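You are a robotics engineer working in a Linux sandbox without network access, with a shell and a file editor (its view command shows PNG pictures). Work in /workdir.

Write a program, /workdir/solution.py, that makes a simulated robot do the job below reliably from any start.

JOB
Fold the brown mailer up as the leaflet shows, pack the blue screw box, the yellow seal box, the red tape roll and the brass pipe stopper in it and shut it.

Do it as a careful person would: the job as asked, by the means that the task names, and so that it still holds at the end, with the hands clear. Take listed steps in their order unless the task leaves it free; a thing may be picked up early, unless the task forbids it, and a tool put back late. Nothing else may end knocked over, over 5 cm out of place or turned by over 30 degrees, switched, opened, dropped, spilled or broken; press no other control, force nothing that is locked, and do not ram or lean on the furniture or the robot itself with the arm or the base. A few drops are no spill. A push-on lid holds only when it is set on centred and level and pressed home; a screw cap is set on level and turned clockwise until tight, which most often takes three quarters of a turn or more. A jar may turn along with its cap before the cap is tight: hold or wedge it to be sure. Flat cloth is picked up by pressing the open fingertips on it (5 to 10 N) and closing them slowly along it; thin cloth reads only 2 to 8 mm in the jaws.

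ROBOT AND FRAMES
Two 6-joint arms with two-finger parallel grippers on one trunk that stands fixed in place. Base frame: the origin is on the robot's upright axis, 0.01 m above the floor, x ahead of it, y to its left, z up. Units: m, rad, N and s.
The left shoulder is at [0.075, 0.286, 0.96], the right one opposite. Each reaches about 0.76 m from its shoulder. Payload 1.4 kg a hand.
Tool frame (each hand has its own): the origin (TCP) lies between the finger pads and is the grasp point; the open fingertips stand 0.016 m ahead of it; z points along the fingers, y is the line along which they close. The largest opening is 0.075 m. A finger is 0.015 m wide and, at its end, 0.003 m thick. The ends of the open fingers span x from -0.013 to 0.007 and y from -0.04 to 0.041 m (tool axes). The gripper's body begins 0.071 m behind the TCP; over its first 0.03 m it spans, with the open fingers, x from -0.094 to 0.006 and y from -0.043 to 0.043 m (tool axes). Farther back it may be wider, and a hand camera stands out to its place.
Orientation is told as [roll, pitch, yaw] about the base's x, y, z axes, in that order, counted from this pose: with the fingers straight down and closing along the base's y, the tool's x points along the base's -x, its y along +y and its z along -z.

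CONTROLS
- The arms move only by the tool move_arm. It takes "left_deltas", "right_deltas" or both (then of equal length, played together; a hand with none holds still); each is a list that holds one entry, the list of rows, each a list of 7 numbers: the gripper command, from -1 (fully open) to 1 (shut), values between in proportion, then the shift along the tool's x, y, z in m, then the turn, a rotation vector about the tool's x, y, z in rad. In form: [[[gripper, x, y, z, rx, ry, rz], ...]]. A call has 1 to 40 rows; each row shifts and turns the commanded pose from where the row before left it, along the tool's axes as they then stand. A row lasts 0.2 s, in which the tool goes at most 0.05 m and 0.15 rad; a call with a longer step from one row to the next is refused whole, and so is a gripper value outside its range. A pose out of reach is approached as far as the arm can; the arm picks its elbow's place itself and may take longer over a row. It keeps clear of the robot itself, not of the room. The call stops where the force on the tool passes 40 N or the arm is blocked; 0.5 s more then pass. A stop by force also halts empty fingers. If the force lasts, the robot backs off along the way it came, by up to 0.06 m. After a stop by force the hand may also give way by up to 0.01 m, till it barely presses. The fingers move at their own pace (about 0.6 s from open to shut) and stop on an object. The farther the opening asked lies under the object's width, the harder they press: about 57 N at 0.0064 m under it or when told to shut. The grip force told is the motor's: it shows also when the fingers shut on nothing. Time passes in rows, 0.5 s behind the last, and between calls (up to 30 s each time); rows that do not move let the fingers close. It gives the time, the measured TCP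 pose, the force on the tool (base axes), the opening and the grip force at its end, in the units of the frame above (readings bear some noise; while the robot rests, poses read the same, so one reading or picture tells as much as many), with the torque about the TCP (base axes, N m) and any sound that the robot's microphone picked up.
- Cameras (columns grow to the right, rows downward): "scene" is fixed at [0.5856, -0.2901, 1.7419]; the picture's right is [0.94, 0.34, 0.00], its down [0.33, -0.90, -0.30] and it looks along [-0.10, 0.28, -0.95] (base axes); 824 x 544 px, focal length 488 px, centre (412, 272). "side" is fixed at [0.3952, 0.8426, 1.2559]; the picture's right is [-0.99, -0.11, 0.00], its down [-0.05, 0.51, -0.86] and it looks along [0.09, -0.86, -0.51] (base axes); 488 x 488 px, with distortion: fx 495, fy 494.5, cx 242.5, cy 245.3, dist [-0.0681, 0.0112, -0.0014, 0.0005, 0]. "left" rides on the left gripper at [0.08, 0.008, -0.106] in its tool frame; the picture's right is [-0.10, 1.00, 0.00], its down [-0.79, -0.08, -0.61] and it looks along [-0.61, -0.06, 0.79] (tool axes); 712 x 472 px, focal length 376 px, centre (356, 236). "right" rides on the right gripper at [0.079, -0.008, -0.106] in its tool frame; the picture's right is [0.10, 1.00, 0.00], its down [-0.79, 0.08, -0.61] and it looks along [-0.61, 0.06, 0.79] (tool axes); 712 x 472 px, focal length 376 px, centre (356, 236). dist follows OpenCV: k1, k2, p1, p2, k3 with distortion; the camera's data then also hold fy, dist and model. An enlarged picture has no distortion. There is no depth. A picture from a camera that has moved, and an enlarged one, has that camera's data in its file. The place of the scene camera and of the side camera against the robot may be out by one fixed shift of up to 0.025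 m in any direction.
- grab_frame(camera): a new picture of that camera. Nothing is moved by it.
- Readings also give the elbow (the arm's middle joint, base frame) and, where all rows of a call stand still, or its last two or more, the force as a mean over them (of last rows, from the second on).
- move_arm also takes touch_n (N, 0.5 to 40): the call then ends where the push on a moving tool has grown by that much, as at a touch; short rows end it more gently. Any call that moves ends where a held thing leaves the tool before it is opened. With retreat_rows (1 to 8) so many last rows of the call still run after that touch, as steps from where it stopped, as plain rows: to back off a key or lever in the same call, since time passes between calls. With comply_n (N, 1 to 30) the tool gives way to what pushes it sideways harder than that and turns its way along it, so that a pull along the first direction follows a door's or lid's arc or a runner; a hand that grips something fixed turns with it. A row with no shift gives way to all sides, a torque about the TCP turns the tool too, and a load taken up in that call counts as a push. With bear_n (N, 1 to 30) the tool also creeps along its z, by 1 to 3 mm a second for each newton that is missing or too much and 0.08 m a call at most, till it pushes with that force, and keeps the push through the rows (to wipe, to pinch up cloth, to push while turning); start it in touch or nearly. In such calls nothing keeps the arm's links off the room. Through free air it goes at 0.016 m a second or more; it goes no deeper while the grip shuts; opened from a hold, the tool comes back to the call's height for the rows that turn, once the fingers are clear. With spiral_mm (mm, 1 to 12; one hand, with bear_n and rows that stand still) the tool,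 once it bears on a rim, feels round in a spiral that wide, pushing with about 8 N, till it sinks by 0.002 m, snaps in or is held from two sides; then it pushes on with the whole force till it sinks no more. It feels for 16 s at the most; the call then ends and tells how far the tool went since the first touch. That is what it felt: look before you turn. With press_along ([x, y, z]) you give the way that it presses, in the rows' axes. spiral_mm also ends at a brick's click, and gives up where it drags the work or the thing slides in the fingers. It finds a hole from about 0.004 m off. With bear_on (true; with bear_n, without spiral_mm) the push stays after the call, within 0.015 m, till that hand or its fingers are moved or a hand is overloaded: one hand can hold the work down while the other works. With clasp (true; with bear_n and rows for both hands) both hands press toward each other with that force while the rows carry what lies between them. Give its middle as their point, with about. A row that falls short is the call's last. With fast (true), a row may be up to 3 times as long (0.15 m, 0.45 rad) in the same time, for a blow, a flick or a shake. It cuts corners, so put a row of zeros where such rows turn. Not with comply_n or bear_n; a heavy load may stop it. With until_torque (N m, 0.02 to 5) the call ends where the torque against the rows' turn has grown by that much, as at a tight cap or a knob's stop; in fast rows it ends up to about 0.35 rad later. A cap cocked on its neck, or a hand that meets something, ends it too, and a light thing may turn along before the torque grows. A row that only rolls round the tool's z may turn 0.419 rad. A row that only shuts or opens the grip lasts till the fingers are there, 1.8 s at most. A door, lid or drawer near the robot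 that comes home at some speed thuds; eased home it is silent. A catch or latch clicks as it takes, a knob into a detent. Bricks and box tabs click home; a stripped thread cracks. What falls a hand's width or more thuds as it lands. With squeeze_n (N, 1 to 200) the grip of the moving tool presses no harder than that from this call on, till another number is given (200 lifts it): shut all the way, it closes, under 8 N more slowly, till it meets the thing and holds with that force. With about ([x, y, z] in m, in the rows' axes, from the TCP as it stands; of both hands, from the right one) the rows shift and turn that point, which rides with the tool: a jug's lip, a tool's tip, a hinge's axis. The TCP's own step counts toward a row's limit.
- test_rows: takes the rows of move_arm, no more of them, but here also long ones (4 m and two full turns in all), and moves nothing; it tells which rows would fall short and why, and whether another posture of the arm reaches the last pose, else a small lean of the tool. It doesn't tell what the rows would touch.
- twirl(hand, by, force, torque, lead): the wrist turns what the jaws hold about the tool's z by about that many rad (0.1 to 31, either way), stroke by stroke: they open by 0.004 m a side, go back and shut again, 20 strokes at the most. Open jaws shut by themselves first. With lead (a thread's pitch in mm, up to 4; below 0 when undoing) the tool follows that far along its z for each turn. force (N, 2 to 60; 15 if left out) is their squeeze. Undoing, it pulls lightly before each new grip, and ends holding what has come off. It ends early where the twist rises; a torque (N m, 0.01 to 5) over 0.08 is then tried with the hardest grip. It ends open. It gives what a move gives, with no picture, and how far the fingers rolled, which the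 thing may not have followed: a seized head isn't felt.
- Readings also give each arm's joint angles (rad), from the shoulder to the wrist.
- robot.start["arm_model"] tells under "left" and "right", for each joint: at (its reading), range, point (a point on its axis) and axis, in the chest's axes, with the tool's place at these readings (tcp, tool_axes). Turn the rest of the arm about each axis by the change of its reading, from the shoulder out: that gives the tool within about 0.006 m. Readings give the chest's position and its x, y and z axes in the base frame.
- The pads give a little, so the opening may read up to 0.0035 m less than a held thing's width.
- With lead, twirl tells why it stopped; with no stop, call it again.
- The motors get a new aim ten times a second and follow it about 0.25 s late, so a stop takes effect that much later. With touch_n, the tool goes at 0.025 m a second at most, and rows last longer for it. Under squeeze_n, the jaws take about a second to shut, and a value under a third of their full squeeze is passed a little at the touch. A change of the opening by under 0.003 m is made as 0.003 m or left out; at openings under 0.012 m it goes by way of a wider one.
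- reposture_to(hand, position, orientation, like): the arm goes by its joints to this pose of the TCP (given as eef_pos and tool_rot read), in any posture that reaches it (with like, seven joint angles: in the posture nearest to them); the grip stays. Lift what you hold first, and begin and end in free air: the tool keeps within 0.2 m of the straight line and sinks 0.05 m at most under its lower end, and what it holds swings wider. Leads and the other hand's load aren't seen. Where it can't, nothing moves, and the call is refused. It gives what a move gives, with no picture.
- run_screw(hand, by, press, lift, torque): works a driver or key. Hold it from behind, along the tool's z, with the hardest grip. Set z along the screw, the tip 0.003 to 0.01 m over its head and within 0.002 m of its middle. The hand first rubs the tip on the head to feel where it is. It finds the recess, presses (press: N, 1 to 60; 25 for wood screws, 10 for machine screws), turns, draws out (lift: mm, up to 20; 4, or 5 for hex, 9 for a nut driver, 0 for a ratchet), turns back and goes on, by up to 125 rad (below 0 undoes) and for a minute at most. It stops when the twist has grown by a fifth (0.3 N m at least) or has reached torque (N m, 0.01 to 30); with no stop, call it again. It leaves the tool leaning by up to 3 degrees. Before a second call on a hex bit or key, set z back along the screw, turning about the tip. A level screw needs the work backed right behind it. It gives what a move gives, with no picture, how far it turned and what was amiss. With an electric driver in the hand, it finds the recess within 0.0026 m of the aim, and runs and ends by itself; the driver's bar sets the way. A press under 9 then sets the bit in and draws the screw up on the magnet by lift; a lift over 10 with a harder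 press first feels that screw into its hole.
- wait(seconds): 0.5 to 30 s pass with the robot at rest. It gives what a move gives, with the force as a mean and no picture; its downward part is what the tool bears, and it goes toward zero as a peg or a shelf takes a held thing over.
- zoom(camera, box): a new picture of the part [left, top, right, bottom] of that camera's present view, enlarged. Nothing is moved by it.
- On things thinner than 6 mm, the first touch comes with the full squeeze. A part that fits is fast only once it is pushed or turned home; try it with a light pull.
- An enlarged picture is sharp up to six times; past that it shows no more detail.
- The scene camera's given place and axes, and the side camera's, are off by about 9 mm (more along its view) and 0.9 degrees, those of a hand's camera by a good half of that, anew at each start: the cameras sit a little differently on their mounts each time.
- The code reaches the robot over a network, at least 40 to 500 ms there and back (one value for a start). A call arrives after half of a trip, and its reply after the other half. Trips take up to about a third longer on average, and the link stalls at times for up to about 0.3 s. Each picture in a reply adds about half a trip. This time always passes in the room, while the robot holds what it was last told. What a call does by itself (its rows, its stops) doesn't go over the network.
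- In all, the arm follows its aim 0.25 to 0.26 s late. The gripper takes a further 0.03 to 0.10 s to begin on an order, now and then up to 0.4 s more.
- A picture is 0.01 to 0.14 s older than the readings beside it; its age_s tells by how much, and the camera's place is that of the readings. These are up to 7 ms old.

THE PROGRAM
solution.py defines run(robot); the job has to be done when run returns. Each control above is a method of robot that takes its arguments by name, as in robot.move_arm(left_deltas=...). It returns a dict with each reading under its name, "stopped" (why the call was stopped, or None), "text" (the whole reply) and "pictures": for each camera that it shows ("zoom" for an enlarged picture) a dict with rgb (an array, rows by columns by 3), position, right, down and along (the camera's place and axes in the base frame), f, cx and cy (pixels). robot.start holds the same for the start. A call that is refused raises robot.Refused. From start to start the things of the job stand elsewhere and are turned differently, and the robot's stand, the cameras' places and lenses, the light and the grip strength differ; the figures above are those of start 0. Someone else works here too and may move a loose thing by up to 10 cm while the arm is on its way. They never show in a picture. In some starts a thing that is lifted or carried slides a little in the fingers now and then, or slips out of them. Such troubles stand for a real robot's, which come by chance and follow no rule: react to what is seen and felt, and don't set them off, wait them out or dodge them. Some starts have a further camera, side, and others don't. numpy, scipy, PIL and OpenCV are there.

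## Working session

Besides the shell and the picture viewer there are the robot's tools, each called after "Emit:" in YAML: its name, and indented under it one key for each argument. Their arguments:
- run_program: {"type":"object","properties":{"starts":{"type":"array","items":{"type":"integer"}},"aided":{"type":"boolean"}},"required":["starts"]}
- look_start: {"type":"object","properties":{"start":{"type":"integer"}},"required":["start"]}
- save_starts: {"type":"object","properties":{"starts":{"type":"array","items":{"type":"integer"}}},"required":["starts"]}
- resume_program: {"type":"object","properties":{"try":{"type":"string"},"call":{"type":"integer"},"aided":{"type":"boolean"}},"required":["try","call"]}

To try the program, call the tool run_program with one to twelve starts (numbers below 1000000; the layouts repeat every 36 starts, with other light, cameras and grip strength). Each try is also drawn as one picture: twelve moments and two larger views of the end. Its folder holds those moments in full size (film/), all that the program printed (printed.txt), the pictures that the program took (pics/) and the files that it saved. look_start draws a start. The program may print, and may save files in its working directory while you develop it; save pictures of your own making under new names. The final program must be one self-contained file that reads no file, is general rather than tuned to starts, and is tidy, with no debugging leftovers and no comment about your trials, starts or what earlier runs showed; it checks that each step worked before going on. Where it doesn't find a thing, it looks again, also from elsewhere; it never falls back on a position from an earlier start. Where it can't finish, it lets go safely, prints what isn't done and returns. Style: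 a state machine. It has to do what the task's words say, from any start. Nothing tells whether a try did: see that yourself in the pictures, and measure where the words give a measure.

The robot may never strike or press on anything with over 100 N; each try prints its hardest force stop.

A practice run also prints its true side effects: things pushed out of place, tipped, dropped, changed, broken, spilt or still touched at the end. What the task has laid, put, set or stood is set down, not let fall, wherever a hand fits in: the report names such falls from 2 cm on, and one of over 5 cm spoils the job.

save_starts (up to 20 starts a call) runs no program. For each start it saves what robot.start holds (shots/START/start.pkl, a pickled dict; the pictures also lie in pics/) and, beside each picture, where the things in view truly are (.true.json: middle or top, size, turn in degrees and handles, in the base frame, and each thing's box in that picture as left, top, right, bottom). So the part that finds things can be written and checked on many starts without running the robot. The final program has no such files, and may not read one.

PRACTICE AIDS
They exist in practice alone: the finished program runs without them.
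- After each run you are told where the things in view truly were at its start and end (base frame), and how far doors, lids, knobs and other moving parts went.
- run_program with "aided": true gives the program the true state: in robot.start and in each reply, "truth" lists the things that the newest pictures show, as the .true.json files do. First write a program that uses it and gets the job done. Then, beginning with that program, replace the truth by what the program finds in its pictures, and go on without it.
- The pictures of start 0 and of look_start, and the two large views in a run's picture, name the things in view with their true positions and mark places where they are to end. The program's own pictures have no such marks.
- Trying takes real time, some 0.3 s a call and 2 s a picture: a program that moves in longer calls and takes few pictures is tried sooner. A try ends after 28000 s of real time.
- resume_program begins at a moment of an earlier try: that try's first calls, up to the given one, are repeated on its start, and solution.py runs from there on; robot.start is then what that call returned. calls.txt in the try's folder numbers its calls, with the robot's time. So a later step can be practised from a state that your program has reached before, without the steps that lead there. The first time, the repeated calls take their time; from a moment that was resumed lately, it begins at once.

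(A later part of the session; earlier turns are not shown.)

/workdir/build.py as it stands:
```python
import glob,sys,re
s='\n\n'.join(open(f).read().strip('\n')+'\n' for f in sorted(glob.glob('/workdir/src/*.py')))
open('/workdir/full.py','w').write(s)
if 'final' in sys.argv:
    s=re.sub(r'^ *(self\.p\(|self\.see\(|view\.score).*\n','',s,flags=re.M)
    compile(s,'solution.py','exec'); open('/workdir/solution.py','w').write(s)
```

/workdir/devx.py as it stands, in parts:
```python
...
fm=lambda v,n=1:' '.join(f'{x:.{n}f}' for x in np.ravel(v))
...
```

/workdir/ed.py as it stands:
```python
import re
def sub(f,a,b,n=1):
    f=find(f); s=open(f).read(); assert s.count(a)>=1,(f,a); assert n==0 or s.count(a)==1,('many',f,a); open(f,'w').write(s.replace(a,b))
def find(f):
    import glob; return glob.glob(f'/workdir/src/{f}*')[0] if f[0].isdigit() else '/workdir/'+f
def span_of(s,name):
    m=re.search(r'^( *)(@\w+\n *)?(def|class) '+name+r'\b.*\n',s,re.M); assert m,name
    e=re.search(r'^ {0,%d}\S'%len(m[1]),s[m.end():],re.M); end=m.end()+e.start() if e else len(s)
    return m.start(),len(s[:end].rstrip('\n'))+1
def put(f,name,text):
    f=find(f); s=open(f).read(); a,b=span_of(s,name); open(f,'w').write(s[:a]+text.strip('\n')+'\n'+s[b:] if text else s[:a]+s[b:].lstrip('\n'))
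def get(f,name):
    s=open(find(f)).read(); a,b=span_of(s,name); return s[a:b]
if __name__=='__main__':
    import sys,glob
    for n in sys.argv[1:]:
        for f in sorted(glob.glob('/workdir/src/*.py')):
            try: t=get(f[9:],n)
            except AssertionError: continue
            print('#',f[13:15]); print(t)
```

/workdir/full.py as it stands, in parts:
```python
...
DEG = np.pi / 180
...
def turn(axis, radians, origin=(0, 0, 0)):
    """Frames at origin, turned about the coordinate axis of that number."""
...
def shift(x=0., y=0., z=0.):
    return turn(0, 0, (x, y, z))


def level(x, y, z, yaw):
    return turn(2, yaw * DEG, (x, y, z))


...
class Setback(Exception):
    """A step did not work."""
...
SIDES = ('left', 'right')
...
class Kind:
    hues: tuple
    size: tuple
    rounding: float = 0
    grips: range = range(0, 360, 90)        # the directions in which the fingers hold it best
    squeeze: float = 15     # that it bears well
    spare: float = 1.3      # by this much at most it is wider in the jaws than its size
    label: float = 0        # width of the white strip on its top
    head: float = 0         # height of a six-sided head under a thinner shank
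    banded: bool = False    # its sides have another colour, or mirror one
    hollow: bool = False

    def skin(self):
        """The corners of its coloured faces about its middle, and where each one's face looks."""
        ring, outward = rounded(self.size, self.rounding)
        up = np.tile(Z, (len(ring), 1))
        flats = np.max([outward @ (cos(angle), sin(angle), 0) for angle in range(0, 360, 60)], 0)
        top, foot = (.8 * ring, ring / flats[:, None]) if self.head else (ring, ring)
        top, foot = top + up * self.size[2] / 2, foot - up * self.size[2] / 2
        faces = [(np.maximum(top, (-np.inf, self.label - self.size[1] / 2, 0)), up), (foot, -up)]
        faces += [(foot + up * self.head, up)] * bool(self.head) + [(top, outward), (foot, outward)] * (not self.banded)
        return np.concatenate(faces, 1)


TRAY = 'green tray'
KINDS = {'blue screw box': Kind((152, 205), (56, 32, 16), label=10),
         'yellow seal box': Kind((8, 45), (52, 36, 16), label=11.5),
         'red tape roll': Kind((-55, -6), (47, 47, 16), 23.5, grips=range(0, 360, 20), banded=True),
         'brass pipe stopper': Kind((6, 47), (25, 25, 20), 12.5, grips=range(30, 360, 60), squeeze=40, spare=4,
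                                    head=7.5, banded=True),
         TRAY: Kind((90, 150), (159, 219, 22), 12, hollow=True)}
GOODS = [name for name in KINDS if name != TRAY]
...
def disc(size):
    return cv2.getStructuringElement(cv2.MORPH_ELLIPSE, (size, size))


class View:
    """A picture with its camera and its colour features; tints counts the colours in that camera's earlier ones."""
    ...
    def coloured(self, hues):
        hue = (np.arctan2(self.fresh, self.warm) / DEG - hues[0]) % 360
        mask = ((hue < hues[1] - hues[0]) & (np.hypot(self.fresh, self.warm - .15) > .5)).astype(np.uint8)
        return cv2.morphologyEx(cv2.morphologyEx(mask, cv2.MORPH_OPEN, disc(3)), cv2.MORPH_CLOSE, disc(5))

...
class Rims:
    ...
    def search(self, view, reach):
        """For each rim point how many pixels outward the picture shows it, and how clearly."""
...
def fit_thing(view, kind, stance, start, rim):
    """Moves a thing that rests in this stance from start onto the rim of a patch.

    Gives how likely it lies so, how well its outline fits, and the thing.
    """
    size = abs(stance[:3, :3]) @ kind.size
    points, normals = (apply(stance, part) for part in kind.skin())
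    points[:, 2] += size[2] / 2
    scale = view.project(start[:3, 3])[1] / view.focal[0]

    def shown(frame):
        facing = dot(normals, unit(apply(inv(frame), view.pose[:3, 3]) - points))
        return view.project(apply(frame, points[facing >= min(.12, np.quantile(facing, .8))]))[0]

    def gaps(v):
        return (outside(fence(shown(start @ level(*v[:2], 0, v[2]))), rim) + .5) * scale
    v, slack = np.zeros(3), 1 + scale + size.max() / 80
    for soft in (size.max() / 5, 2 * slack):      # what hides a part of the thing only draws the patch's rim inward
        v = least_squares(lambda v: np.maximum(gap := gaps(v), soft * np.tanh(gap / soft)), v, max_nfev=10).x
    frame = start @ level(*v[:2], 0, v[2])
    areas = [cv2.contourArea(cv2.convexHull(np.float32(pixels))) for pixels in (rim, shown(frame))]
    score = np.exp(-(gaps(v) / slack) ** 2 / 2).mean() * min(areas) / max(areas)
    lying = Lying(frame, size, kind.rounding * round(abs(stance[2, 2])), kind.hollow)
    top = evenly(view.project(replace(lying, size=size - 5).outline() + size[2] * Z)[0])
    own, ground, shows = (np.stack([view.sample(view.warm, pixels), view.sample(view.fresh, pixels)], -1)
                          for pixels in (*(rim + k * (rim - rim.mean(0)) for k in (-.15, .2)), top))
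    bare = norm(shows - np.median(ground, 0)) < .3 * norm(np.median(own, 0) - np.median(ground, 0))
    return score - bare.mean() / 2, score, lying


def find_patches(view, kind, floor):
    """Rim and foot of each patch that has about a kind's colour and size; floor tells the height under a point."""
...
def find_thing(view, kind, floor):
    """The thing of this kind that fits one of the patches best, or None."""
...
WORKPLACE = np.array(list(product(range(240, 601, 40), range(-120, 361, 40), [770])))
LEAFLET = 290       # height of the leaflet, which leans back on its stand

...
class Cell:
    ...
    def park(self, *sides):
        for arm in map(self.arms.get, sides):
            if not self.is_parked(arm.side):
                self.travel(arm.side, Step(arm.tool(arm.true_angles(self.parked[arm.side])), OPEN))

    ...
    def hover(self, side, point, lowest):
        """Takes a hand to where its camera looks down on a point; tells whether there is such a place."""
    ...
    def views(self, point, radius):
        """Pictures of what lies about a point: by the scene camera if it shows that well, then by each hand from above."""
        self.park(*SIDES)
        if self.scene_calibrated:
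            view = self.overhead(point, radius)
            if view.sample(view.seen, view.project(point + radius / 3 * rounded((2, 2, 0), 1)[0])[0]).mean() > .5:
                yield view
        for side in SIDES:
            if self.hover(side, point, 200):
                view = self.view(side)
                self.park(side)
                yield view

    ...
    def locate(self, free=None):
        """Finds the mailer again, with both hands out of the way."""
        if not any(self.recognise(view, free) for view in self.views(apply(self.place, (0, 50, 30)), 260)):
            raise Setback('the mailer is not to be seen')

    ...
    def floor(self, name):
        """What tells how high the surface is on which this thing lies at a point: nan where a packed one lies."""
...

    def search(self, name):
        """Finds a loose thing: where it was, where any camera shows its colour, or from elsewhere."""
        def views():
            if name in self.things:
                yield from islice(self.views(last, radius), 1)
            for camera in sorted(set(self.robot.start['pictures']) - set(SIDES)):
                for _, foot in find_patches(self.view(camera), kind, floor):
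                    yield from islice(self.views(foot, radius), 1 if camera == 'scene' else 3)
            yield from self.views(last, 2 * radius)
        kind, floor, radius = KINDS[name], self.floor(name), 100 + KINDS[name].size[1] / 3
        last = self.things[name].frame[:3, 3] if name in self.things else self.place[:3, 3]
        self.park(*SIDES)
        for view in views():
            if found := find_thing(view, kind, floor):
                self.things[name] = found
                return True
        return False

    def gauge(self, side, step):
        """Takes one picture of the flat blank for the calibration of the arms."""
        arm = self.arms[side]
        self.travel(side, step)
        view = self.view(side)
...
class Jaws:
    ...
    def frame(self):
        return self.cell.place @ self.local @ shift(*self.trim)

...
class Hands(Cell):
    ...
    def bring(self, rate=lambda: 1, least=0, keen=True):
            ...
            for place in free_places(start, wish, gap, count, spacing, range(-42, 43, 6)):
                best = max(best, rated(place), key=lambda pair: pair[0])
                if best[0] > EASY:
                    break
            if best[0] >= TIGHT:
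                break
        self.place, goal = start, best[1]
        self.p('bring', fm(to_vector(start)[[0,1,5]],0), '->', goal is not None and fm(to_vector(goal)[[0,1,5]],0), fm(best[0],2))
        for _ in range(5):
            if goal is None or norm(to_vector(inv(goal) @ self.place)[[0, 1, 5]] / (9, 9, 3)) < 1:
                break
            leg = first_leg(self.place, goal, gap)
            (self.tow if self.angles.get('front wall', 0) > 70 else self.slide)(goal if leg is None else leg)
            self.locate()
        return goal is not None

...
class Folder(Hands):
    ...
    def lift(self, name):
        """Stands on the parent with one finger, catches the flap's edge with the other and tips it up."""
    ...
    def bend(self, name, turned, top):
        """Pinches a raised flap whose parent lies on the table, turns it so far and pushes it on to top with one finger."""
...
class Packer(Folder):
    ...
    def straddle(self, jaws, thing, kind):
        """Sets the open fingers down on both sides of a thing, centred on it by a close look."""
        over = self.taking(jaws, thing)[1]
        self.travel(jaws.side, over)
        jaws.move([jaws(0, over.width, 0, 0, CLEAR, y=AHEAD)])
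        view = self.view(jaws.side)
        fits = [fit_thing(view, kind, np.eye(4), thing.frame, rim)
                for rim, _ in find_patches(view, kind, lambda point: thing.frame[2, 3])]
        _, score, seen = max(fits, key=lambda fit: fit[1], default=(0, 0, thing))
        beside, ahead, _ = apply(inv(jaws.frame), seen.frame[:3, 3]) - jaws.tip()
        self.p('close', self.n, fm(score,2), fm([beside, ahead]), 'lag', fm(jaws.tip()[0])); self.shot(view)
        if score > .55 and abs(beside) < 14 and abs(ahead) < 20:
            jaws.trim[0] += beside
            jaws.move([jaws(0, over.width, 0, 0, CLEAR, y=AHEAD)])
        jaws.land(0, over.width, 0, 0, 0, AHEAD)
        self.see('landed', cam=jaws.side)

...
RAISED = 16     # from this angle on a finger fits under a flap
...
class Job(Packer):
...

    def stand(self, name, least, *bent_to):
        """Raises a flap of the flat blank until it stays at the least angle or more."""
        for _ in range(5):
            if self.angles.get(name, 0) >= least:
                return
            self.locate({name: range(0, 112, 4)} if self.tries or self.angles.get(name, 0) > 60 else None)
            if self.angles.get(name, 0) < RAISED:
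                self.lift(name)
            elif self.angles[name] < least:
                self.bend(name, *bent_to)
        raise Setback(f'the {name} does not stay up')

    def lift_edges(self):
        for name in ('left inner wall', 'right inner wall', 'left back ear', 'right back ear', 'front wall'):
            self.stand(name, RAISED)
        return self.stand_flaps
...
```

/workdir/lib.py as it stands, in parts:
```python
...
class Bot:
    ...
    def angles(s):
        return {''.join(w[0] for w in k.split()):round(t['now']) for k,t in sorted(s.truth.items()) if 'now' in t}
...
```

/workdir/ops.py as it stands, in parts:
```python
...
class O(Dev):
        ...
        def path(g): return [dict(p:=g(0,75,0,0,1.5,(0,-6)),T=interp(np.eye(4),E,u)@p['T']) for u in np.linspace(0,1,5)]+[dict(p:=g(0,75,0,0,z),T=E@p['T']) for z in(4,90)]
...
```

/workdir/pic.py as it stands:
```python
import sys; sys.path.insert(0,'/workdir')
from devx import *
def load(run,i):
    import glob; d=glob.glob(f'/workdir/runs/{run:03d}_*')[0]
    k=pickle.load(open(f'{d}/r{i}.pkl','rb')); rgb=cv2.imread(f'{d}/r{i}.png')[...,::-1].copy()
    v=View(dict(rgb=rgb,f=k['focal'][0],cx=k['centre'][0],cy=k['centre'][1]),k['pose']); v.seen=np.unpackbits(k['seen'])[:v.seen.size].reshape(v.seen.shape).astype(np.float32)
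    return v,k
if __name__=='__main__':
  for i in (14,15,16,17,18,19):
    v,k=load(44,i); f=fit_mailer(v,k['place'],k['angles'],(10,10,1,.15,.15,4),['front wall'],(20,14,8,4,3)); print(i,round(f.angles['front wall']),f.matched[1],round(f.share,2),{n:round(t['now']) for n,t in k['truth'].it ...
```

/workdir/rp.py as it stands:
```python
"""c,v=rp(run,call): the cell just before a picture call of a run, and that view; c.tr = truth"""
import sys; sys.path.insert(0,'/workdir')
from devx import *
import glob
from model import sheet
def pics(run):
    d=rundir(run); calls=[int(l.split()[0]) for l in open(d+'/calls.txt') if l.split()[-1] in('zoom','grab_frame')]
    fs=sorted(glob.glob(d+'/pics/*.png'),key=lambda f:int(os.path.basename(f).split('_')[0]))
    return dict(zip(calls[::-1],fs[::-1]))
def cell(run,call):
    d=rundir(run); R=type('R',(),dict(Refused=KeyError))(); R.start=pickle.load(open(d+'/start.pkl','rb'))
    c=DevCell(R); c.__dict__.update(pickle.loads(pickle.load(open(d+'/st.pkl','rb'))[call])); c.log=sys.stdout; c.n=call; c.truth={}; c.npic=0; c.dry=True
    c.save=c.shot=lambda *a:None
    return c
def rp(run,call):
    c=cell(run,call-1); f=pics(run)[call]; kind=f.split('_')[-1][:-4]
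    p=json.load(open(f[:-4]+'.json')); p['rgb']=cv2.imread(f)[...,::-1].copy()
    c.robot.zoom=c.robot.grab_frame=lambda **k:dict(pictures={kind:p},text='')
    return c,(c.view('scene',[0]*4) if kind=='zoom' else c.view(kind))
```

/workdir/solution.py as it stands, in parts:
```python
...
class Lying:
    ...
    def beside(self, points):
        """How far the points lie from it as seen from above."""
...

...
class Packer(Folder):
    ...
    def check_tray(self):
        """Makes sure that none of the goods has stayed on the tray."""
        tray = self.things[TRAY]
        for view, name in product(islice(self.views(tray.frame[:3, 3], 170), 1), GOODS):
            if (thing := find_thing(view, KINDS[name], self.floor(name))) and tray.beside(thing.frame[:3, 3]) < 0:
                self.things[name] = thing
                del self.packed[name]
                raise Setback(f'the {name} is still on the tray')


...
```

View /workdir/pics/m.png

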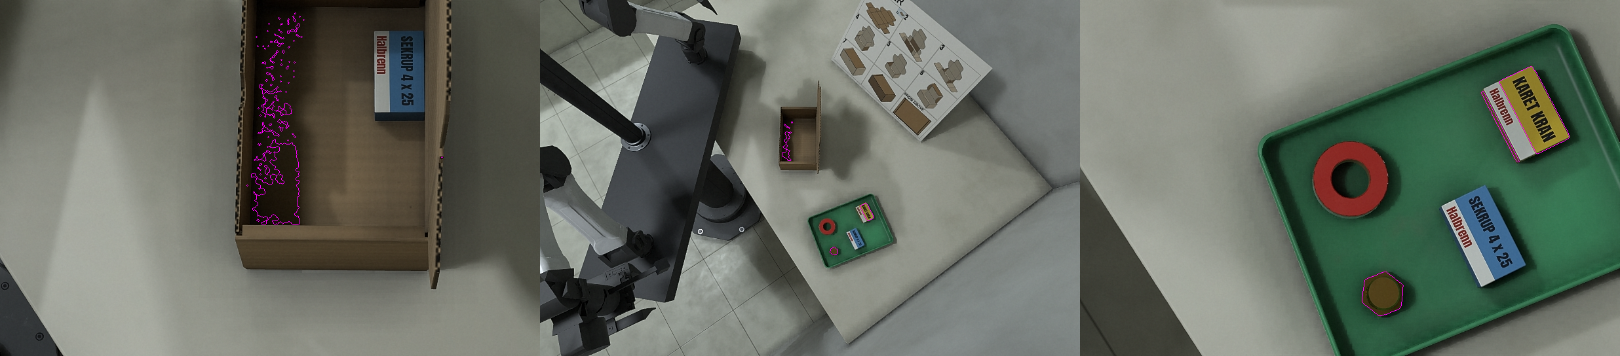

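```bash
cd /workdir && cut -c1-200 t_things.py; grep -n "find_thing" src/*.py dry.py | cut -c1-110; for s in 1023 1029; do grep -B9 '^!!' runs/152_start$s/log.txt | cut -c1-120 | grep -v '^!!\|^V\|land in'; done; grep -B12 -A12 '^!!' runs/152_start1019/log.txt | cut -c1-150
```

```text
from t_room import *
from pic import load
import time
def floor(c): return lambda p=None: c.height-1.4+4*(p is not None)
T=truth(33)
for i in (0,2,3,4):
    v,k=load(74,i); out=[]
    for n,kind in KINDS.items():
        t=time.time(); l=find_thing(v,kind,lambda p=None:753.8+4*(n!=TRAY)); tr=T.get(n,dict(centre=[.586,-.259],yaw=118))
        out.append(f'{n[:4]} -' if l is None else f"{n[:4]} {l.score:.2f} {(l.frame[:2,3]-np.array(tr['centre'][:2])*1000).round()} {(heading(l.frame)-tr['yaw']+90)%180-90:.0f} h{l.size[2]:.0f} {time.
    print(i,' | '.join(out))
W={}
for s in range(36):
    c=cell(s); v=c.view('scene'); T=truth(s); f=fit_mailer(v,find_mailer(v,c.place,{},45,range(-4,5,2)),{},(30,30,30,1,1,10),(),(8,4,3,3)); v.pose=c.place@inv(f.place)@v.pose; out=[]
    for n,kind in KINDS.items():
        l=find_thing(v,kind,lambda p=None:c.height-1.4+4*(n!=TRAY))
        out.append('-' if l is None else f'{l.score:.2f}'+(f"/{norm(l.frame[:2,3]-np.array(T[n]['centre'][:2])*1000):.0f}" if n in T else '')+(f"/{(heading(l.frame)-T[n]['yaw']+90)%180-90:.0f}" if 'bo
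    W[s]=(l,fence(find_leaflet(v,c.place)),find_leaflet(v,c.place)[::50]); print(s,*out,end=' || ' if s%2==0 else '\n')
pickle.dump(W,open('rooms.pkl','wb'))
src/40_vision.py:283:def find_thing(view, kind, floor):
src/50_cell.py:311:            if found := find_thing(view, kind, floor):
src/80_packing.py:97:        thing = find_thing(self.view(side), KINDS[name], self.floor(name)) or self.search
src/80_packing.py:219:            if (thing := find_thing(view, KINDS[name], self.floor(name))) and tray.besid
dry.py:14:        DevCell.recognise=rec; full.find_patches=lambda *a:[]; DevCell.shot=DevCell.check_tray=lambd
choose left -1 0 -30 -56 0 ease 0.20
 c157 lift in -4.9 0.7 1.0 out 69.1 -1.3 a-1.7 w74.0 F -6 1 28
 c158 lift in -1.6 2.4 -0.2 out 66.2 -2.4 a-1.8 w67.8 F 1 3 25
  c159 STOP stopped in row 10 (left hand): the force on the tool passed its limit at 40 N (the readings are from after t
 c159 lift in 2.4 -1.6 -0.8 out 55.9 29.1 a29.2 w61.2 F 1 0 0
choose left -1 0 55 -56 0 ease 0.31
 c171 lift in -6.0 4.7 1.5 out 68.5 -1.1 a-1.9 w74.5 F -3 1 28
 c172 lift in -6.4 4.2 -0.1 out 65.2 -2.6 a-2.1 w71.7 F 0 2 24
  c173 STOP stopped in row 13 (left hand): the force on the tool passed its limit at 40 N (the readings are from after t
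 c173 lift in 2.7 1.2 3.8 out 39.0 44.6 a48.3 w54.6 F 0 1 1
--
choose left -1 0 55 -56 0 ease 0.40
 c183 lift in -7.0 0.8 0.6 out 67.5 -1.9 a-2.0 w74.5 F -3 0 30
 c184 lift in -6.4 -0.6 -2.1 out 62.4 -4.7 a-2.2 w68.9 F -1 0 27
  c185 STOP stopped in row 13 (left hand): the force on the tool passed its limit at 40 N (the readings are from after t
 c185 lift in 0.4 -3.8 0.1 out 52.7 31.3 a30.8 w60.9 F -0 1 4
survey [3, 3] 285 146 760 -4 0.7 1.4 0.6 | 2.8 5.5 0.6 |
V1 c20 0.92/408 d -5 -14 38 -0 | 
== 23 centre_blank
V2 c24 0.94/427 d 0 -0 0 -0 | 
bring 285 146 -4 -> 365 110 -50 1.00
slide 1 0.27 (array([ 60., 175.]), -15) (array([ 55., -90.]), -15)
 c26 land in -4.3 1.8 9.3 out 4.8 9.3 a0.2 w9.1 F 1 -0 0
 c27 land in -6.0 5.1 0.3 out 3.1 0.3 a-0.3 w9.1 F -1 -1 6
 c29 land in -6.2 2.2 9.5 out 3.9 9.5 a-0.2 w10.1 F -0 1 -0
 c30 land in -3.2 10.3 -5.1 out 6.9 -5.1 a0.1 w10.1 F 1 1 -0
 c31 land in -5.3 9.2 -4.7 out 4.8 -4.7 a-0.2 w10.1 F -0 -2 -0
 c32 land in -3.4 6.3 -1.4 out 6.7 -1.3 a0.2 w10.1 F 1 1 4
!! 32 the fingertips find nothing to stand on
   at centre_blank bring slide land
S3 c33 failed  @2 3 -9 y0 t0
== 39 centre_blank
V4 c40 0.92/420 d 0 -0 0 0 | 
bring 285 146 -4 -> 365 110 -50 1.00
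slide 1 0.27 (array([ 60., 175.]), -15) (array([ 55., -90.]), -15)
 c42 land in -6.8 1.6 10.0 out 3.5 10.0 a-0.3 w10.3 F -1 1 0
 c43 land in -6.8 7.2 -0.4 out 3.5 -0.4 a-0.3 w10.3 F -1 1 3
 c44 land in -6.6 2.7 3.2 out 3.7 3.1 a-0.3 w10.3 F -1 0 12
 c46 land in -1.8 2.4 10.1 out 8.5 10.2 a0.4 w10.3 F 1 1 1
 c47 land in -3.7 10.7 -4.5 out 6.6 -4.5 a0.0 w10.3 F 0 1 1
 c48 land in -3.9 10.0 -3.7 out 6.4 -3.7 a-0.2 w10.3 F 0 -0 0
```

```bash
cd /workdir && python3 ed.py lift; ./sl 152_start1010 bring_tray 16 150
```

```text
# 70
    def lift(self, name):
        """Stands on the parent with one finger, catches the flap's edge with the other and tips it up."""
        top, press, squeeze = (48, 20, 10) if 'ear' in name else (41, 23, 14) if 'inner' in name else (48, 23, 18)
        length, top = span(name), top - max(0, self.angles.get(name, 0)) * .8
        width = min(OPEN, length + 16)
        inner, flat = (length - width) * .58, -CARD / width / DEG
        jaws = self.choose(grips(name), lambda jaws: [jaws(0, OPEN, -1, inner, HOVER)] + [
            jaws(tilt, length, -1, 0, FACE, (0, -press)) for tilt in (0, top)], pitches=range(-30, 31, 10))
        self.travel(jaws.side, jaws(0, OPEN, -1, inner, HOVER))
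        if not self.recognise(self.view(jaws.side)) or norm(jaws.tip(-1)[:2] - (inner, 0)) > 25:
            raise Setback('the blank is not where it was')
        tilt = flat - .8
        jaws.land(tilt, width, -1, inner)
        for _ in range(3):
            jaws.move([jaws(tilt, width, -1, inner, FACE, (0, -press))], pace=8)
            jaws.trim[2] -= np.clip((jaws.force()[2] + press) / STIFFNESS, -3, 3)
            if abs(jaws.tilt() - flat) < .8:
                break
            tilt -= np.clip(jaws.tilt() - flat, -1, 1)
        jaws.move([jaws(tilt + more, length - inner, -1, inner, FACE, (0, -press), length + 2)
                   for more in (0, 0, .3, .6)], squeeze=squeeze)
        width = jaws.arm.width
        jaws.move([jaws(top * part, width + (length - 3 - width) * part, -1, inner + (width - length) * part,
                        FACE + part, (-.2 * squeeze * sin(top * part), -press), 0)
                   for part in np.r_[-.02, np.linspace(.02, 1, 12)]], squeeze=squeeze)
        self.dwell()
        width, inner, rest = jaws.arm.width, jaws.tip(-1)[0] - 1, rest_after(top) - 4
        if width > length - 12:
            back = [jaws(top + (rest - top) * part, width + (length + 3 - width) * part, -1, inner, FACE + 1,
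                         (0, -press + (press - 3) * part)) for part in np.linspace(0, 1, 5)]
            back += [jaws(rest, length + 6, -1, inner - 1, 4), jaws(rest / 2, OPEN, -1, inner - 7, 10)]
        else:
            back = [jaws(jaws.tilt(), width, -1, inner, 20)]
        jaws.move(back + [jaws(0, OPEN, -1, -10, HOVER + 10)])
        self.recognise(self.view(jaws.side), {name: range(0, 90, 4)})

== 365 bring_tray
V67 c368 0.74/194 d 1 2 0 -1 | 
bring 427 106 -84 -> False 0.03
bring 427 106 -84 -> False 0.03
bring 427 106 -84 -> False 0.03
bring 427 106 -84 -> False 0.03
bring 427 106 -84 -> False 0.03
!! 426 there is no place for the tray within reach
   at bring_tray fetch_tray
S68 c428 failed  @-1 1 -2 y0 t0
== 428 bring_tray
V69 c429 0.81/294 d 0 0 -0 -0 | 
bring 427 106 -84 -> 375 90 -96 0.20
tow 1 left 0 0.47
 c481 take in -4.2 -1.7 41.2 out -1.6 41.2 a-0.2 w2.6 F -0 0 1
 c484 draw in 22.9 2.4 94.3 out 66.5 94.4 a0.1 w44.4 F 2 -2 -0
```

```bash
cd /workdir && grep -h '^survey' runs/152_*/log.txt | cut -c8-80 | paste - - ; python3 - <<'F'
import glob,re
for f in sorted(glob.glob('/workdir/runs/152_*/log.txt')):
    L=open(f).read().split('\n'); out=[]
    for i,l in enumerate(L):
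        m=re.search(r'lift in (\S+) \S+ (\S+) .* a(\S+) w(\S+) F \S+ \S+ (\S+)',l)
        if m and float(m[3])>20:
            p=re.search(r'F \S+ \S+ (\S+)',L[i-1]) or re.search(r'F \S+ \S+ (\S+)',L[i-2])
            out.append(f'{p[1]}>{m[5]}(x{float(m[1]):.0f} w{float(m[4]):.0f})')
    print(f[-12:-8],*out)
from rp import *
for n in (426,480):
    c=cell('152/1010',n); print({k[:4]:(fm(t.frame[:2,3],0),fm(t.size,0)) for k,t in c.things.items()},c.scene_calibrated)
P=pics('152/1010'); print([(k,os.path.basename(v)[:-4]) for k,v in P.items() if 368<=k<=426])
F
```

```text
[3, 3] 420 111 745 -30 0.4 0.5 0.3 | 0.1 1.0 0.3 |	[7, 8] 386 107 745 -49 0.5 0.5 0.3 | 0.7 1.0 0.8 |
[3, 3] 285 146 760 -4 0.7 1.4 0.6 | 2.8 5.5 0.6 |	[8, 7] 375 110 753 -49 0.4 0.7 0.5 | 0.7 0.9 1.0 |
[3, 3] 325 54 747 -18 0.3 0.6 0.3 | 0.6 0.6 0.6 |	[8, 8] 391 112 747 -52 0.3 0.5 0.4 | 0.8 1.2 0.9 |
[3, 3] 274 173 762 -40 0.7 0.6 0.5 | 0.2 0.3 0.6 |	[7, 8] 344 97 762 -49 0.5 0.5 0.5 | 0.7 0.9 0.6 |
[3, 3] 317 145 751 -68 0.3 0.6 0.4 | 0.4 0.8 0.4 |	[7, 7] 385 112 751 -51 0.6 0.6 0.3 | 0.6 0.6 0.7 |
[3, 3] 363 45 757 -73 0.7 0.6 0.5 | 0.7 0.7 0.4 |	[7, 8] 367 94 757 -51 0.6 0.5 0.6 | 0.6 0.6 0.6 |
[3, 3] 354 179 750 -33 0.4 0.7 0.5 | 0.5 0.6 0.3 |	[8, 8] 364 112 750 -56 0.3 0.4 0.5 | 0.6 0.6 0.8 |
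[3, 3] 399 47 749 -78 0.7 0.8 0.2 | 0.5 0.9 0.3 |	[8, 8] 384 109 750 -50 0.5 0.7 0.5 | 0.7 1.0 1.0 |
[3, 3] 333 157 761 -57 0.4 0.4 0.4 | 0.4 0.4 0.3 |	[7, 8] 344 130 761 -56 0.5 0.4 0.5 | 0.5 0.8 0.6 |
[3, 3] 297 178 744 -35 0.4 0.5 0.5 | 0.3 0.3 0.6 |	[7, 8] 346 107 744 -55 0.5 0.4 0.3 | 0.6 0.9 0.7 |
[3, 3] 325 130 763 -52 0.5 0.3 0.1 | 0.6 0.4 0.7 |	[7, 8] 360 100 762 -51 0.6 0.5 0.6 | 0.7 1.0 0.8 |
[3, 3] 386 72 748 -29 0.4 0.8 0.5 | 0.5 0.7 0.4 |	[7, 8] 365 92 748 -50 0.5 0.3 0.6 | 0.6 0.8 0.6 |
1010 26>22(x-2 w64) 27>26(x-5 w64) 21>21(x1 w48) 23>17(x-2 w48) 26>25(x1 w61)
1019 20>22(x-2 w63) 26>28(x-7 w63) 20>22(x-1 w48) 23>17(x-2 w48) 23>16(x1 w34) 24>21(x3 w60)
1020 23>23(x-2 w64) 26>28(x-7 w63) 20>17(x-0 w48) 22>17(x0 w48) 25>24(x1 w61)
1021 26>18(x3 w58) 27>29(x-5 w63) 19>18(x0 w48) 24>19(x-2 w48) 24>14(x0 w0) 26>17(x-1 w31) 25>22(x3 w60)
1022 21>22(x-4 w64) 27>27(x-5 w64) 21>21(x0 w48) 22>19(x-1 w48) 24>20(x-2 w33) 24>22(x1 w59)
1023 23>25(x-3 w63) 27>29(x-5 w64) 21>21(x1 w48) 23>18(x-3 w46) 25>0(x2 w61) 28>27(x1 w60)
1024 20>23(x-4 w64) 25>29(x-6 w63) 23>19(x2 w48) 22>18(x-1 w48) 22>19(x-1 w36) 24>21(x2 w60)
1025 18>16(x2 w59) 26>28(x-6 w64) 21>22(x0 w48) 23>17(x-1 w48) 26>22(x2 w61)
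1026 21>20(x-3 w59) 28>30(x-5 w64) 23>20(x2 w48) 25>19(x-2 w48) 27>23(x4 w61)
1027 24>24(x-5 w64) 26>28(x-6 w64) 20>16(x2 w47) 24>21(x-0 w48) 22>26(x0 w60)
1028 23>24(x-5 w63) 25>29(x-6 w64) 22>21(x1 w48) 23>19(x-1 w48) 26>26(x2 w60)
1029 21>17(x-2 w60) 27>27(x-4 w63) 22>20(x-3 w24) 19>19(x2 w47) 23>17(x-1 w48) 24>1(x3 w55) 27>4(x0 w61)
{'gree': ('698 -201', '159 219 22'), 'red ': ('677 -263', '47 47 16'), 'bras': ('747 -248', '25 25 20')} True
{'gree': ('698 -201', '159 219 22'), 'red ': ('677 -263', '47 47 16'), 'bras': ('747 -248', '25 25 20'), 'yell': ('648 -148', '52 36 16')} True
[(426, '479_zoom'), (425, '478_scene'), (424, '477_zoom'), (423, '476_scene'), (421, '474_right'), (418, '471_left'), (416, '469_zoom'), (414, '467_right'), (411, '464_left'), (409, '462_zoom'), (407, '459_right'), (404, '456_left'), (402, '454_zoom'), (400, '452_right'), (397, '449_left'), (395, '447_zoom'), (394, '446_side'), (393, '445_zoom'), (392, '444_zoom'), (391, '443_scene'), (389, '441_right'), (386, '438_left'), (384, '436_zoom'), (383, '435_side'), (382, '434_zoom'), (381, '433_scene'), (379, '431_right'), (376, '428_left'), (374, '426_zoom'), (373, '425_side'), (372, '424_zoom'), (371, '423_zoom'), (370, '422_scene'), (369, '421_zoom'), (368, '420_zoom')]
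```

```bash
cd /workdir && python3 - <<'F'
from rp import *
ims=[]
for call,name in ((371,GOODS[0]),(379,GOODS[0]),(382,GOODS[1])):
    c,v=rp('152/1010',call); kind=KINDS[name]
    for rim,foot in find_patches(v,kind,c.floor(name)):
        print(call,foot,[fm(max(fit_thing(v,kind,st,level(*foot,yaw)@shift(y=3),rim)[:2] for yaw in range(0,360,45)),2) for st in (np.eye(4),turn(0,np.pi),turn(0,np.pi/2),turn(1,np.pi/2))])
    im=v.rgb.copy(); cv2.drawContours(im,cv2.findContours(v.coloured(kind.hues),0,1)[0],-1,(255,0,255),1); ims.append(cv2.resize(im,(int(360*im.shape[1]/im.shape[0]),360)))
cv2.imwrite('pics/m.png',np.hstack(ims)[...,::-1])
F
awk '/== 428/{f=1} /== .* return_tray/{f=0} f' runs/152_start1010/log.txt | grep '^==\|^grip\|^tray\|^bring' | cut -c1-100
```

```text
371 [ 709.8 -189.3  748. ] ['0.37 0.42', '0.34 0.39', '0.31 0.39', '0.28 0.28']
379 [ 717.4 -187.6  748. ] ['0.91 0.91', '0.69 0.69', '0.64 0.64', '0.52 0.52']
382 [ 753.3 -254.6  748. ] ['-0.07 0.17', '-0.06 0.16', '0.01 0.24', '0.24 0.24']
== 428 bring_tray
bring 427 106 -84 -> 375 90 -96 0.20
tray 698 -201 -> 558 -121 right 40 0.32
== 506 pack_goods
grip blue screw box right 38 32 56 31.4 0.2 5.5 7.0 -2 d -3 -1 0
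== 532 pack_goods
grip yellow seal box right 30 36 52 35.2 1.3 6.9 6.5 -3 d 2 -0 0
== 565 pack_goods
grip red tape roll right 22 47 47 46.2 -2.5 5.2 4.7 -0 d -1 -0 0
== 590 pack_goods
grip brass pipe stopper right 30 25 25 24.1 0.4 3.7 5.0 0 d -1 -3 0
== 614 pack_goods
```

View /workdir/pics/m.png

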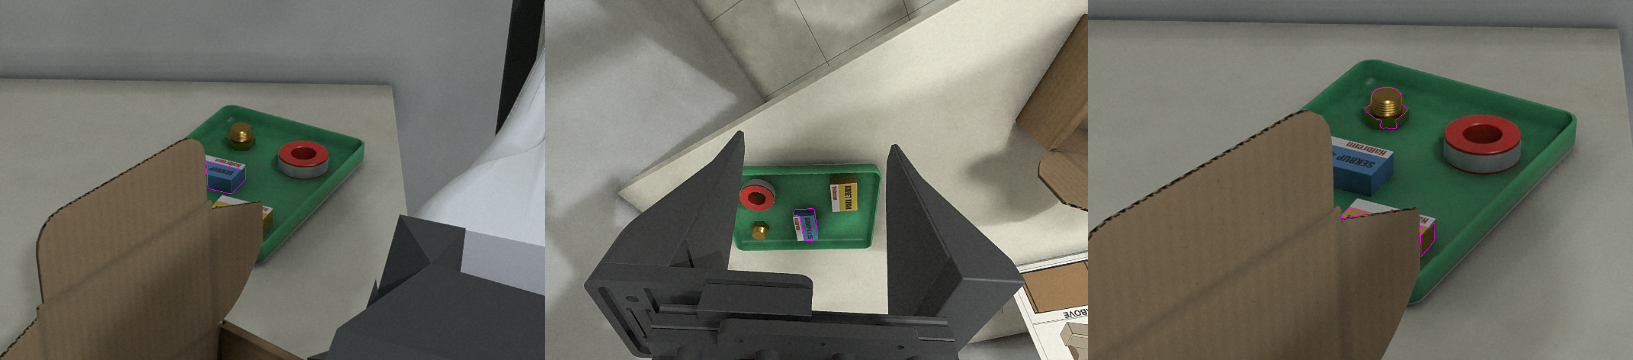

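```bash
cd /workdir && python3 - <<'F'
from ed import *
put('50','search','''    def search(self, name):
        """Finds a loose thing: where it was or on the tray, where any camera shows its colour, or from elsewhere."""
        def views():
            nearby = self.views((last.frame if last else self.place)[:3, 3], 100 + (last or kind).size[1] / 3)
            yield from islice(nearby, bool(last))
            for camera in sorted(set(self.robot.start['pictures']) - set(SIDES)):
                for _, foot in find_patches(self.view(camera), kind, floor):
                    yield from islice(self.views(foot, 100 + kind.size[1] / 3), 1 + (camera != 'scene'))
            yield from nearby
        kind, floor, found = KINDS[name], self.floor(name), []
        last = self.things.get(name) or self.things.get(TRAY)
        self.park(*SIDES)
        for view in views():
            if thing := find_thing(view, kind, floor):
                found.append(thing)
                if thing.score > SURE:
                    break
        self.p('search', self.n, name, *[fm([*thing.frame[:2, 3], thing.score * 100], 0) + ' |' for thing in found])
        if found:
            self.things[name] = max(found, key=lambda thing: thing.score)
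        return bool(found)
''')
sub('50','''LEAFLET = 290 ''','''SURE = .75          # a thing that fits a picture this well is not looked for any further
LEAFLET = 290 ''')
sub('50','''        for side in SIDES:
            if self.hover(side, point, 200):''','''        for side in SIDES if point[1] > 0 else SIDES[::-1]:
            if self.hover(side, point, 200):''')
sub('35','''    hollow: bool = False

    def moved''','''    hollow: bool = False
    score: float = 1        # how well its outline fits the picture in which it was found

    def moved''')
sub('40','''    """Moves a thing that rests in this stance from start onto the rim of a patch.

    Gives how likely it lies so, how well its outline fits, and the thing.
    """''','''    """Moves a thing that rests in this stance from start onto the rim of a patch; gives it, and how likely that is."""''')
sub('40','''kind.rounding * round(abs(stance[2, 2])), kind.hollow)''','''kind.rounding * round(abs(stance[2, 2])), kind.hollow, score)''')
sub('40','''    return score - bare.mean() / 2, score, lying''','''    return lying, score - bare.mean() / 2''')
put('40','find_thing','''def find_thing(view, kind, floor):
    """The thing of this kind that fits one of the patches best, or None."""
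    patches = find_patches(view, kind, floor)
    for stances, need in (([np.eye(4)], .62), ([turn(0, np.pi), turn(0, np.pi / 2), turn(1, np.pi / 2)], .8)):
        lying, _ = max((fit_thing(view, kind, stance, level(*foot, yaw) @ shift(y=kind.size[1] / 12), rim)
                        for (rim, foot), stance, yaw in product(patches, stances, range(0, 360, 45))),
                       key=lambda fit: fit[1], default=(None, 0))
        if lying and lying.score > need:
            return lying
    return None
''')
sub('40','''        mask = ((hue < hues[1] - hues[0]) & (np.hypot(self.fresh, self.warm - .15) > .5)).astype(np.uint8)
''','''        vivid = np.hypot(self.fresh, self.warm - .15) > np.clip(30 / np.exp(self.light), .5, .7)      # more so than shaded card
        mask = ((hue < hues[1] - hues[0]) & vivid).astype(np.uint8)
''')
sub('80','''        fits = [fit_thing(view, kind, np.eye(4), thing.frame, rim)
                for rim, _ in find_patches(view, kind, lambda point: thing.frame[2, 3])]
        _, score, seen = max(fits, key=lambda fit: fit[1], default=(0, 0, thing))
''','''        seen = max((fit_thing(view, kind, np.eye(4), thing.frame, rim)[0]
                    for rim, _ in find_patches(view, kind, lambda point: thing.frame[2, 3])),
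                   key=lambda lying: lying.score, default=thing)
''')
sub('80','''fm(score,2), fm([beside''','''fm(seen.score,2), fm([beside''')
sub('80','''        if score > .55 and''','''        if seen.score > .45 and''')
put('90','stand','''    def stand(self, name, least, *bent_to):
        """Raises a flap of the flat blank until it stays at the least angle or more."""
        if self.angles.get(name, 0) >= least:
            return
        for _ in range(4):
            self.locate({name: range(0, 112, 4)} if self.tries or self.angles.get(name, 0) > 60 else None)
            if self.angles.get(name, 0) < RAISED:
                self.lift(name)
            elif self.angles[name] < least:
                self.bend(name, *bent_to)
            if self.angles.get(name, 0) >= least:
                self.tries = 0
                return
        raise Setback(f'the {name} does not stay up')
''')
sub('60','''        for _ in range(3):
            goal = self(tilt''','''        for _ in range(5):
            goal = self(tilt''')
F
python3 build.py; grep -n "coloured" src/*.py | cut -c1-100; cat > t_dark.py <<'F'
from rp import *
from multiprocessing import Pool
new=View.coloured
def old(self,hues):
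    hue=(np.arctan2(self.fresh,self.warm)/DEG-hues[0])%360
    mask=((hue<hues[1]-hues[0])&(np.hypot(self.fresh,self.warm-.15)>.5)).astype(np.uint8)
    return cv2.morphologyEx(cv2.morphologyEx(mask,cv2.MORPH_OPEN,disc(3)),cv2.MORPH_CLOSE,disc(5))
def one(d):
    run=d.split('/')[-1].replace('_start','/'); L=open(d+'/log.txt').read(); m=re.search(r'== (\d+) pack_goods',L)
    if not m: return run
    n=int(m[1]); calls=sorted(k for k in pics(run) if k>=n)[:4]; out=[]
    for call in (calls[0],calls[3]):
        c,v=rp(run,call); r=[]
        for name,kind in KINDS.items():
            s=[]
            for View.coloured in (old,new):
                t=find_thing(v,kind,c.floor(name)); s.append(f'{t.score*100:.0f}' if t else '-')
            r.append(s[0] if s[0]==s[1] else '>'.join(s))
        out.append(' '.join(r))
    return run+' '+' | '.join(out)
with Pool(2) as p:
    for r in p.imap(one,sorted(glob.glob('runs/152_*')+glob.glob('runs/124_*')+glob.glob('runs/115_*'))): print(r,flush=True)
F
OMP_NUM_THREADS=1 timeout 570 python3 t_dark.py
```

```text
src/35_things.py:24:        """The corners of its coloured faces about its middle, and where each on
src/40_vision.py:59:    def coloured(self, hues):
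src/40_vision.py:268:    contours = cv2.findContours(view.coloured(kind.hues), cv2.RETR_EXTERNAL, cv
115/109 96 96>93 95 92 87>83 | 83 68>65 97 83 76
115/112
115/113 82>80 78>72 90>93 87>85 87>77 | 96 75>63 - 87>86 86
115/115 - - - - 90>83 | - - - - 87>-
115/119 97 94>93 90>93 92>89 92 | 95 - 96>97 - 81>80
115/124 97 92 89 94>91 93 | 93 90>89 - 89>88 79>78
115/131 96>97 97>98 95 94>93 99>98 | 98 - 91 93>87 67>66
115/132 94 96 90>91 96>88 99 | 96 91>88 93>95 ->82 -
115/136 98 95>91 99>98 - 91 | 97 82>79 93 90>81 71
115/35 96 86>83 90>91 91>88 91 | 91 88>85 - 88 66>64
124/112 - - - - - | - - - - -
124/206 95 90 89 91>87 97 | 95 - 96>97 - 88
124/217 98 97>95 89>91 91>90 84>83 | 89 65>62 97 69>68 79>78
124/230
124/258 92 84>82 89 89>88 80 | 93 86>84 75 - 65>63
152/1010 - - - - - | - - - ->65 -
152/1019 96 96 90>91 95>85 97 | 95 - 97 - 74
152/1020 93 64>- 87>88 88 69>- | 78>82 97 82 92>94 69
152/1021 96 - 98 92>91 92>90 | 98 83>80 93>92 94>92 90
152/1022 98 96 90>91 93>90 89>88 | 97 - - 85>84 66
152/1023 79 86>88 96 94>91 99 | 93 - 98 ->83 -
152/1024 97 91 88 94>89 92 | 98 - 92 88>85 88
152/1025 69 93>92 89>90 95>89 99 | 91 84>82 99>98 81 79
152/1026 90 97 89>90 93>90 99 | 84>82 93>92 91>97 87>86 84>83
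152/1027 95 88>82 91>92 91>90 92>91 | 96 89>85 90 93>92 85
152/1028 90 88>87 90>91 94>90 99 | 90 - 96>95 86>83 -
152/1029 97 95>94 89>90 93>85 95 | 95>94 - 97>98 - 73>72
```

```bash
cd /workdir && python3 - <<'F'
from ed import *
sub('40','''        vivid = np.hypot(self.fresh, self.warm - .15) > np.clip(30 / np.exp(self.light), .5, .7)      # more so than shaded card
        mask = ((hue < hues[1] - hues[0]) & vivid).astype(np.uint8)
''','''        mask = ((hue < hues[1] - hues[0]) & (np.hypot(self.fresh, self.warm - .15) > .5)).astype(np.uint8)
''')
sub('80','''            if (thing := find_thing(view, KINDS[name], self.floor(name))) and tray.beside(thing.frame[:3, 3]) < 0:
''','''            thing = find_thing(view, KINDS[name], self.floor(name))
            if thing and thing.score > SURE and tray.beside(thing.frame[:3, 3]) < 0:
''')
F
python3 build.py && (SEED=4 OMP_NUM_THREADS=1 timeout 500 python3 plan36.py "[4,20]"); python3 build.py final && awk 'length>128' solution.py; grep -n "self\.p(\|self\.see(\|self\.shot\|fm(\|self\.failed" solution.py; python3 - <<'F'
from rp import *
import importlib.util
c,v=rp('152/1028',352); c.things={TRAY:c.things[TRAY]}; c.park=lambda *a:None; c.overhead=lambda *a:v; c.view=lambda *a:v; c.hover=lambda *a:False
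print([c.search(n) for n in GOODS]); c.packed={n:c.things[n].moved(shift(999)) for n in GOODS}
try: c.check_tray()
except Setback as e: print(e)
del c.things[TRAY]; print(c.search(TRAY))
F
```

```text
4: ok 55s cb:325,142,-44 le:345,190,-50 cbw:335,190,-32 tfe:425,116,-84 bt:325,252,-39 T536,131,l T666,83,l frw:370,146,-74 sb:375,130,-98
20: ok 70s cb:375,110,-50 tfe:425,100,-84 bt:375,90,-96 T543,-143,ri T623,-159,ri frw:370,50,-80 sb:365,50,-98
855:        self.shots = []
1145:                for rise in ((0,) if any(shot[0] == side for shot in self.shots) else (-25, 0, 25))]
1148:            self.shots.append((side, arm.joints(arm.read), inv(fit.place) @ view.pose,
1155:            places = [shot[3] for shot in self.shots if shot[0] == side and shot[3] is not None]
1167:                shots = [shot for shot in self.shots if shot[0] == arm.side]
1414:            return sum(shot[0] == side for shot in self.shots)
1415:        self.shots, seen = [], self.blank_by_scene()
search 352 blue screw box 643 -178 97 |
search 352 yellow seal box 660 -96 98 |
search 352 red tape roll 554 -157 90 |
search 352 brass pipe stopper 585 -224 98 |
[True, True, True, True]
the blue screw box is still on the tray
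search 352 green tray 622 -155 84 |
True
```

```bash
cd /workdir && rm -rf src_v19 && cp -r src src_v19 && cp solution.py final_v19.py
```

```text
(no output)
```

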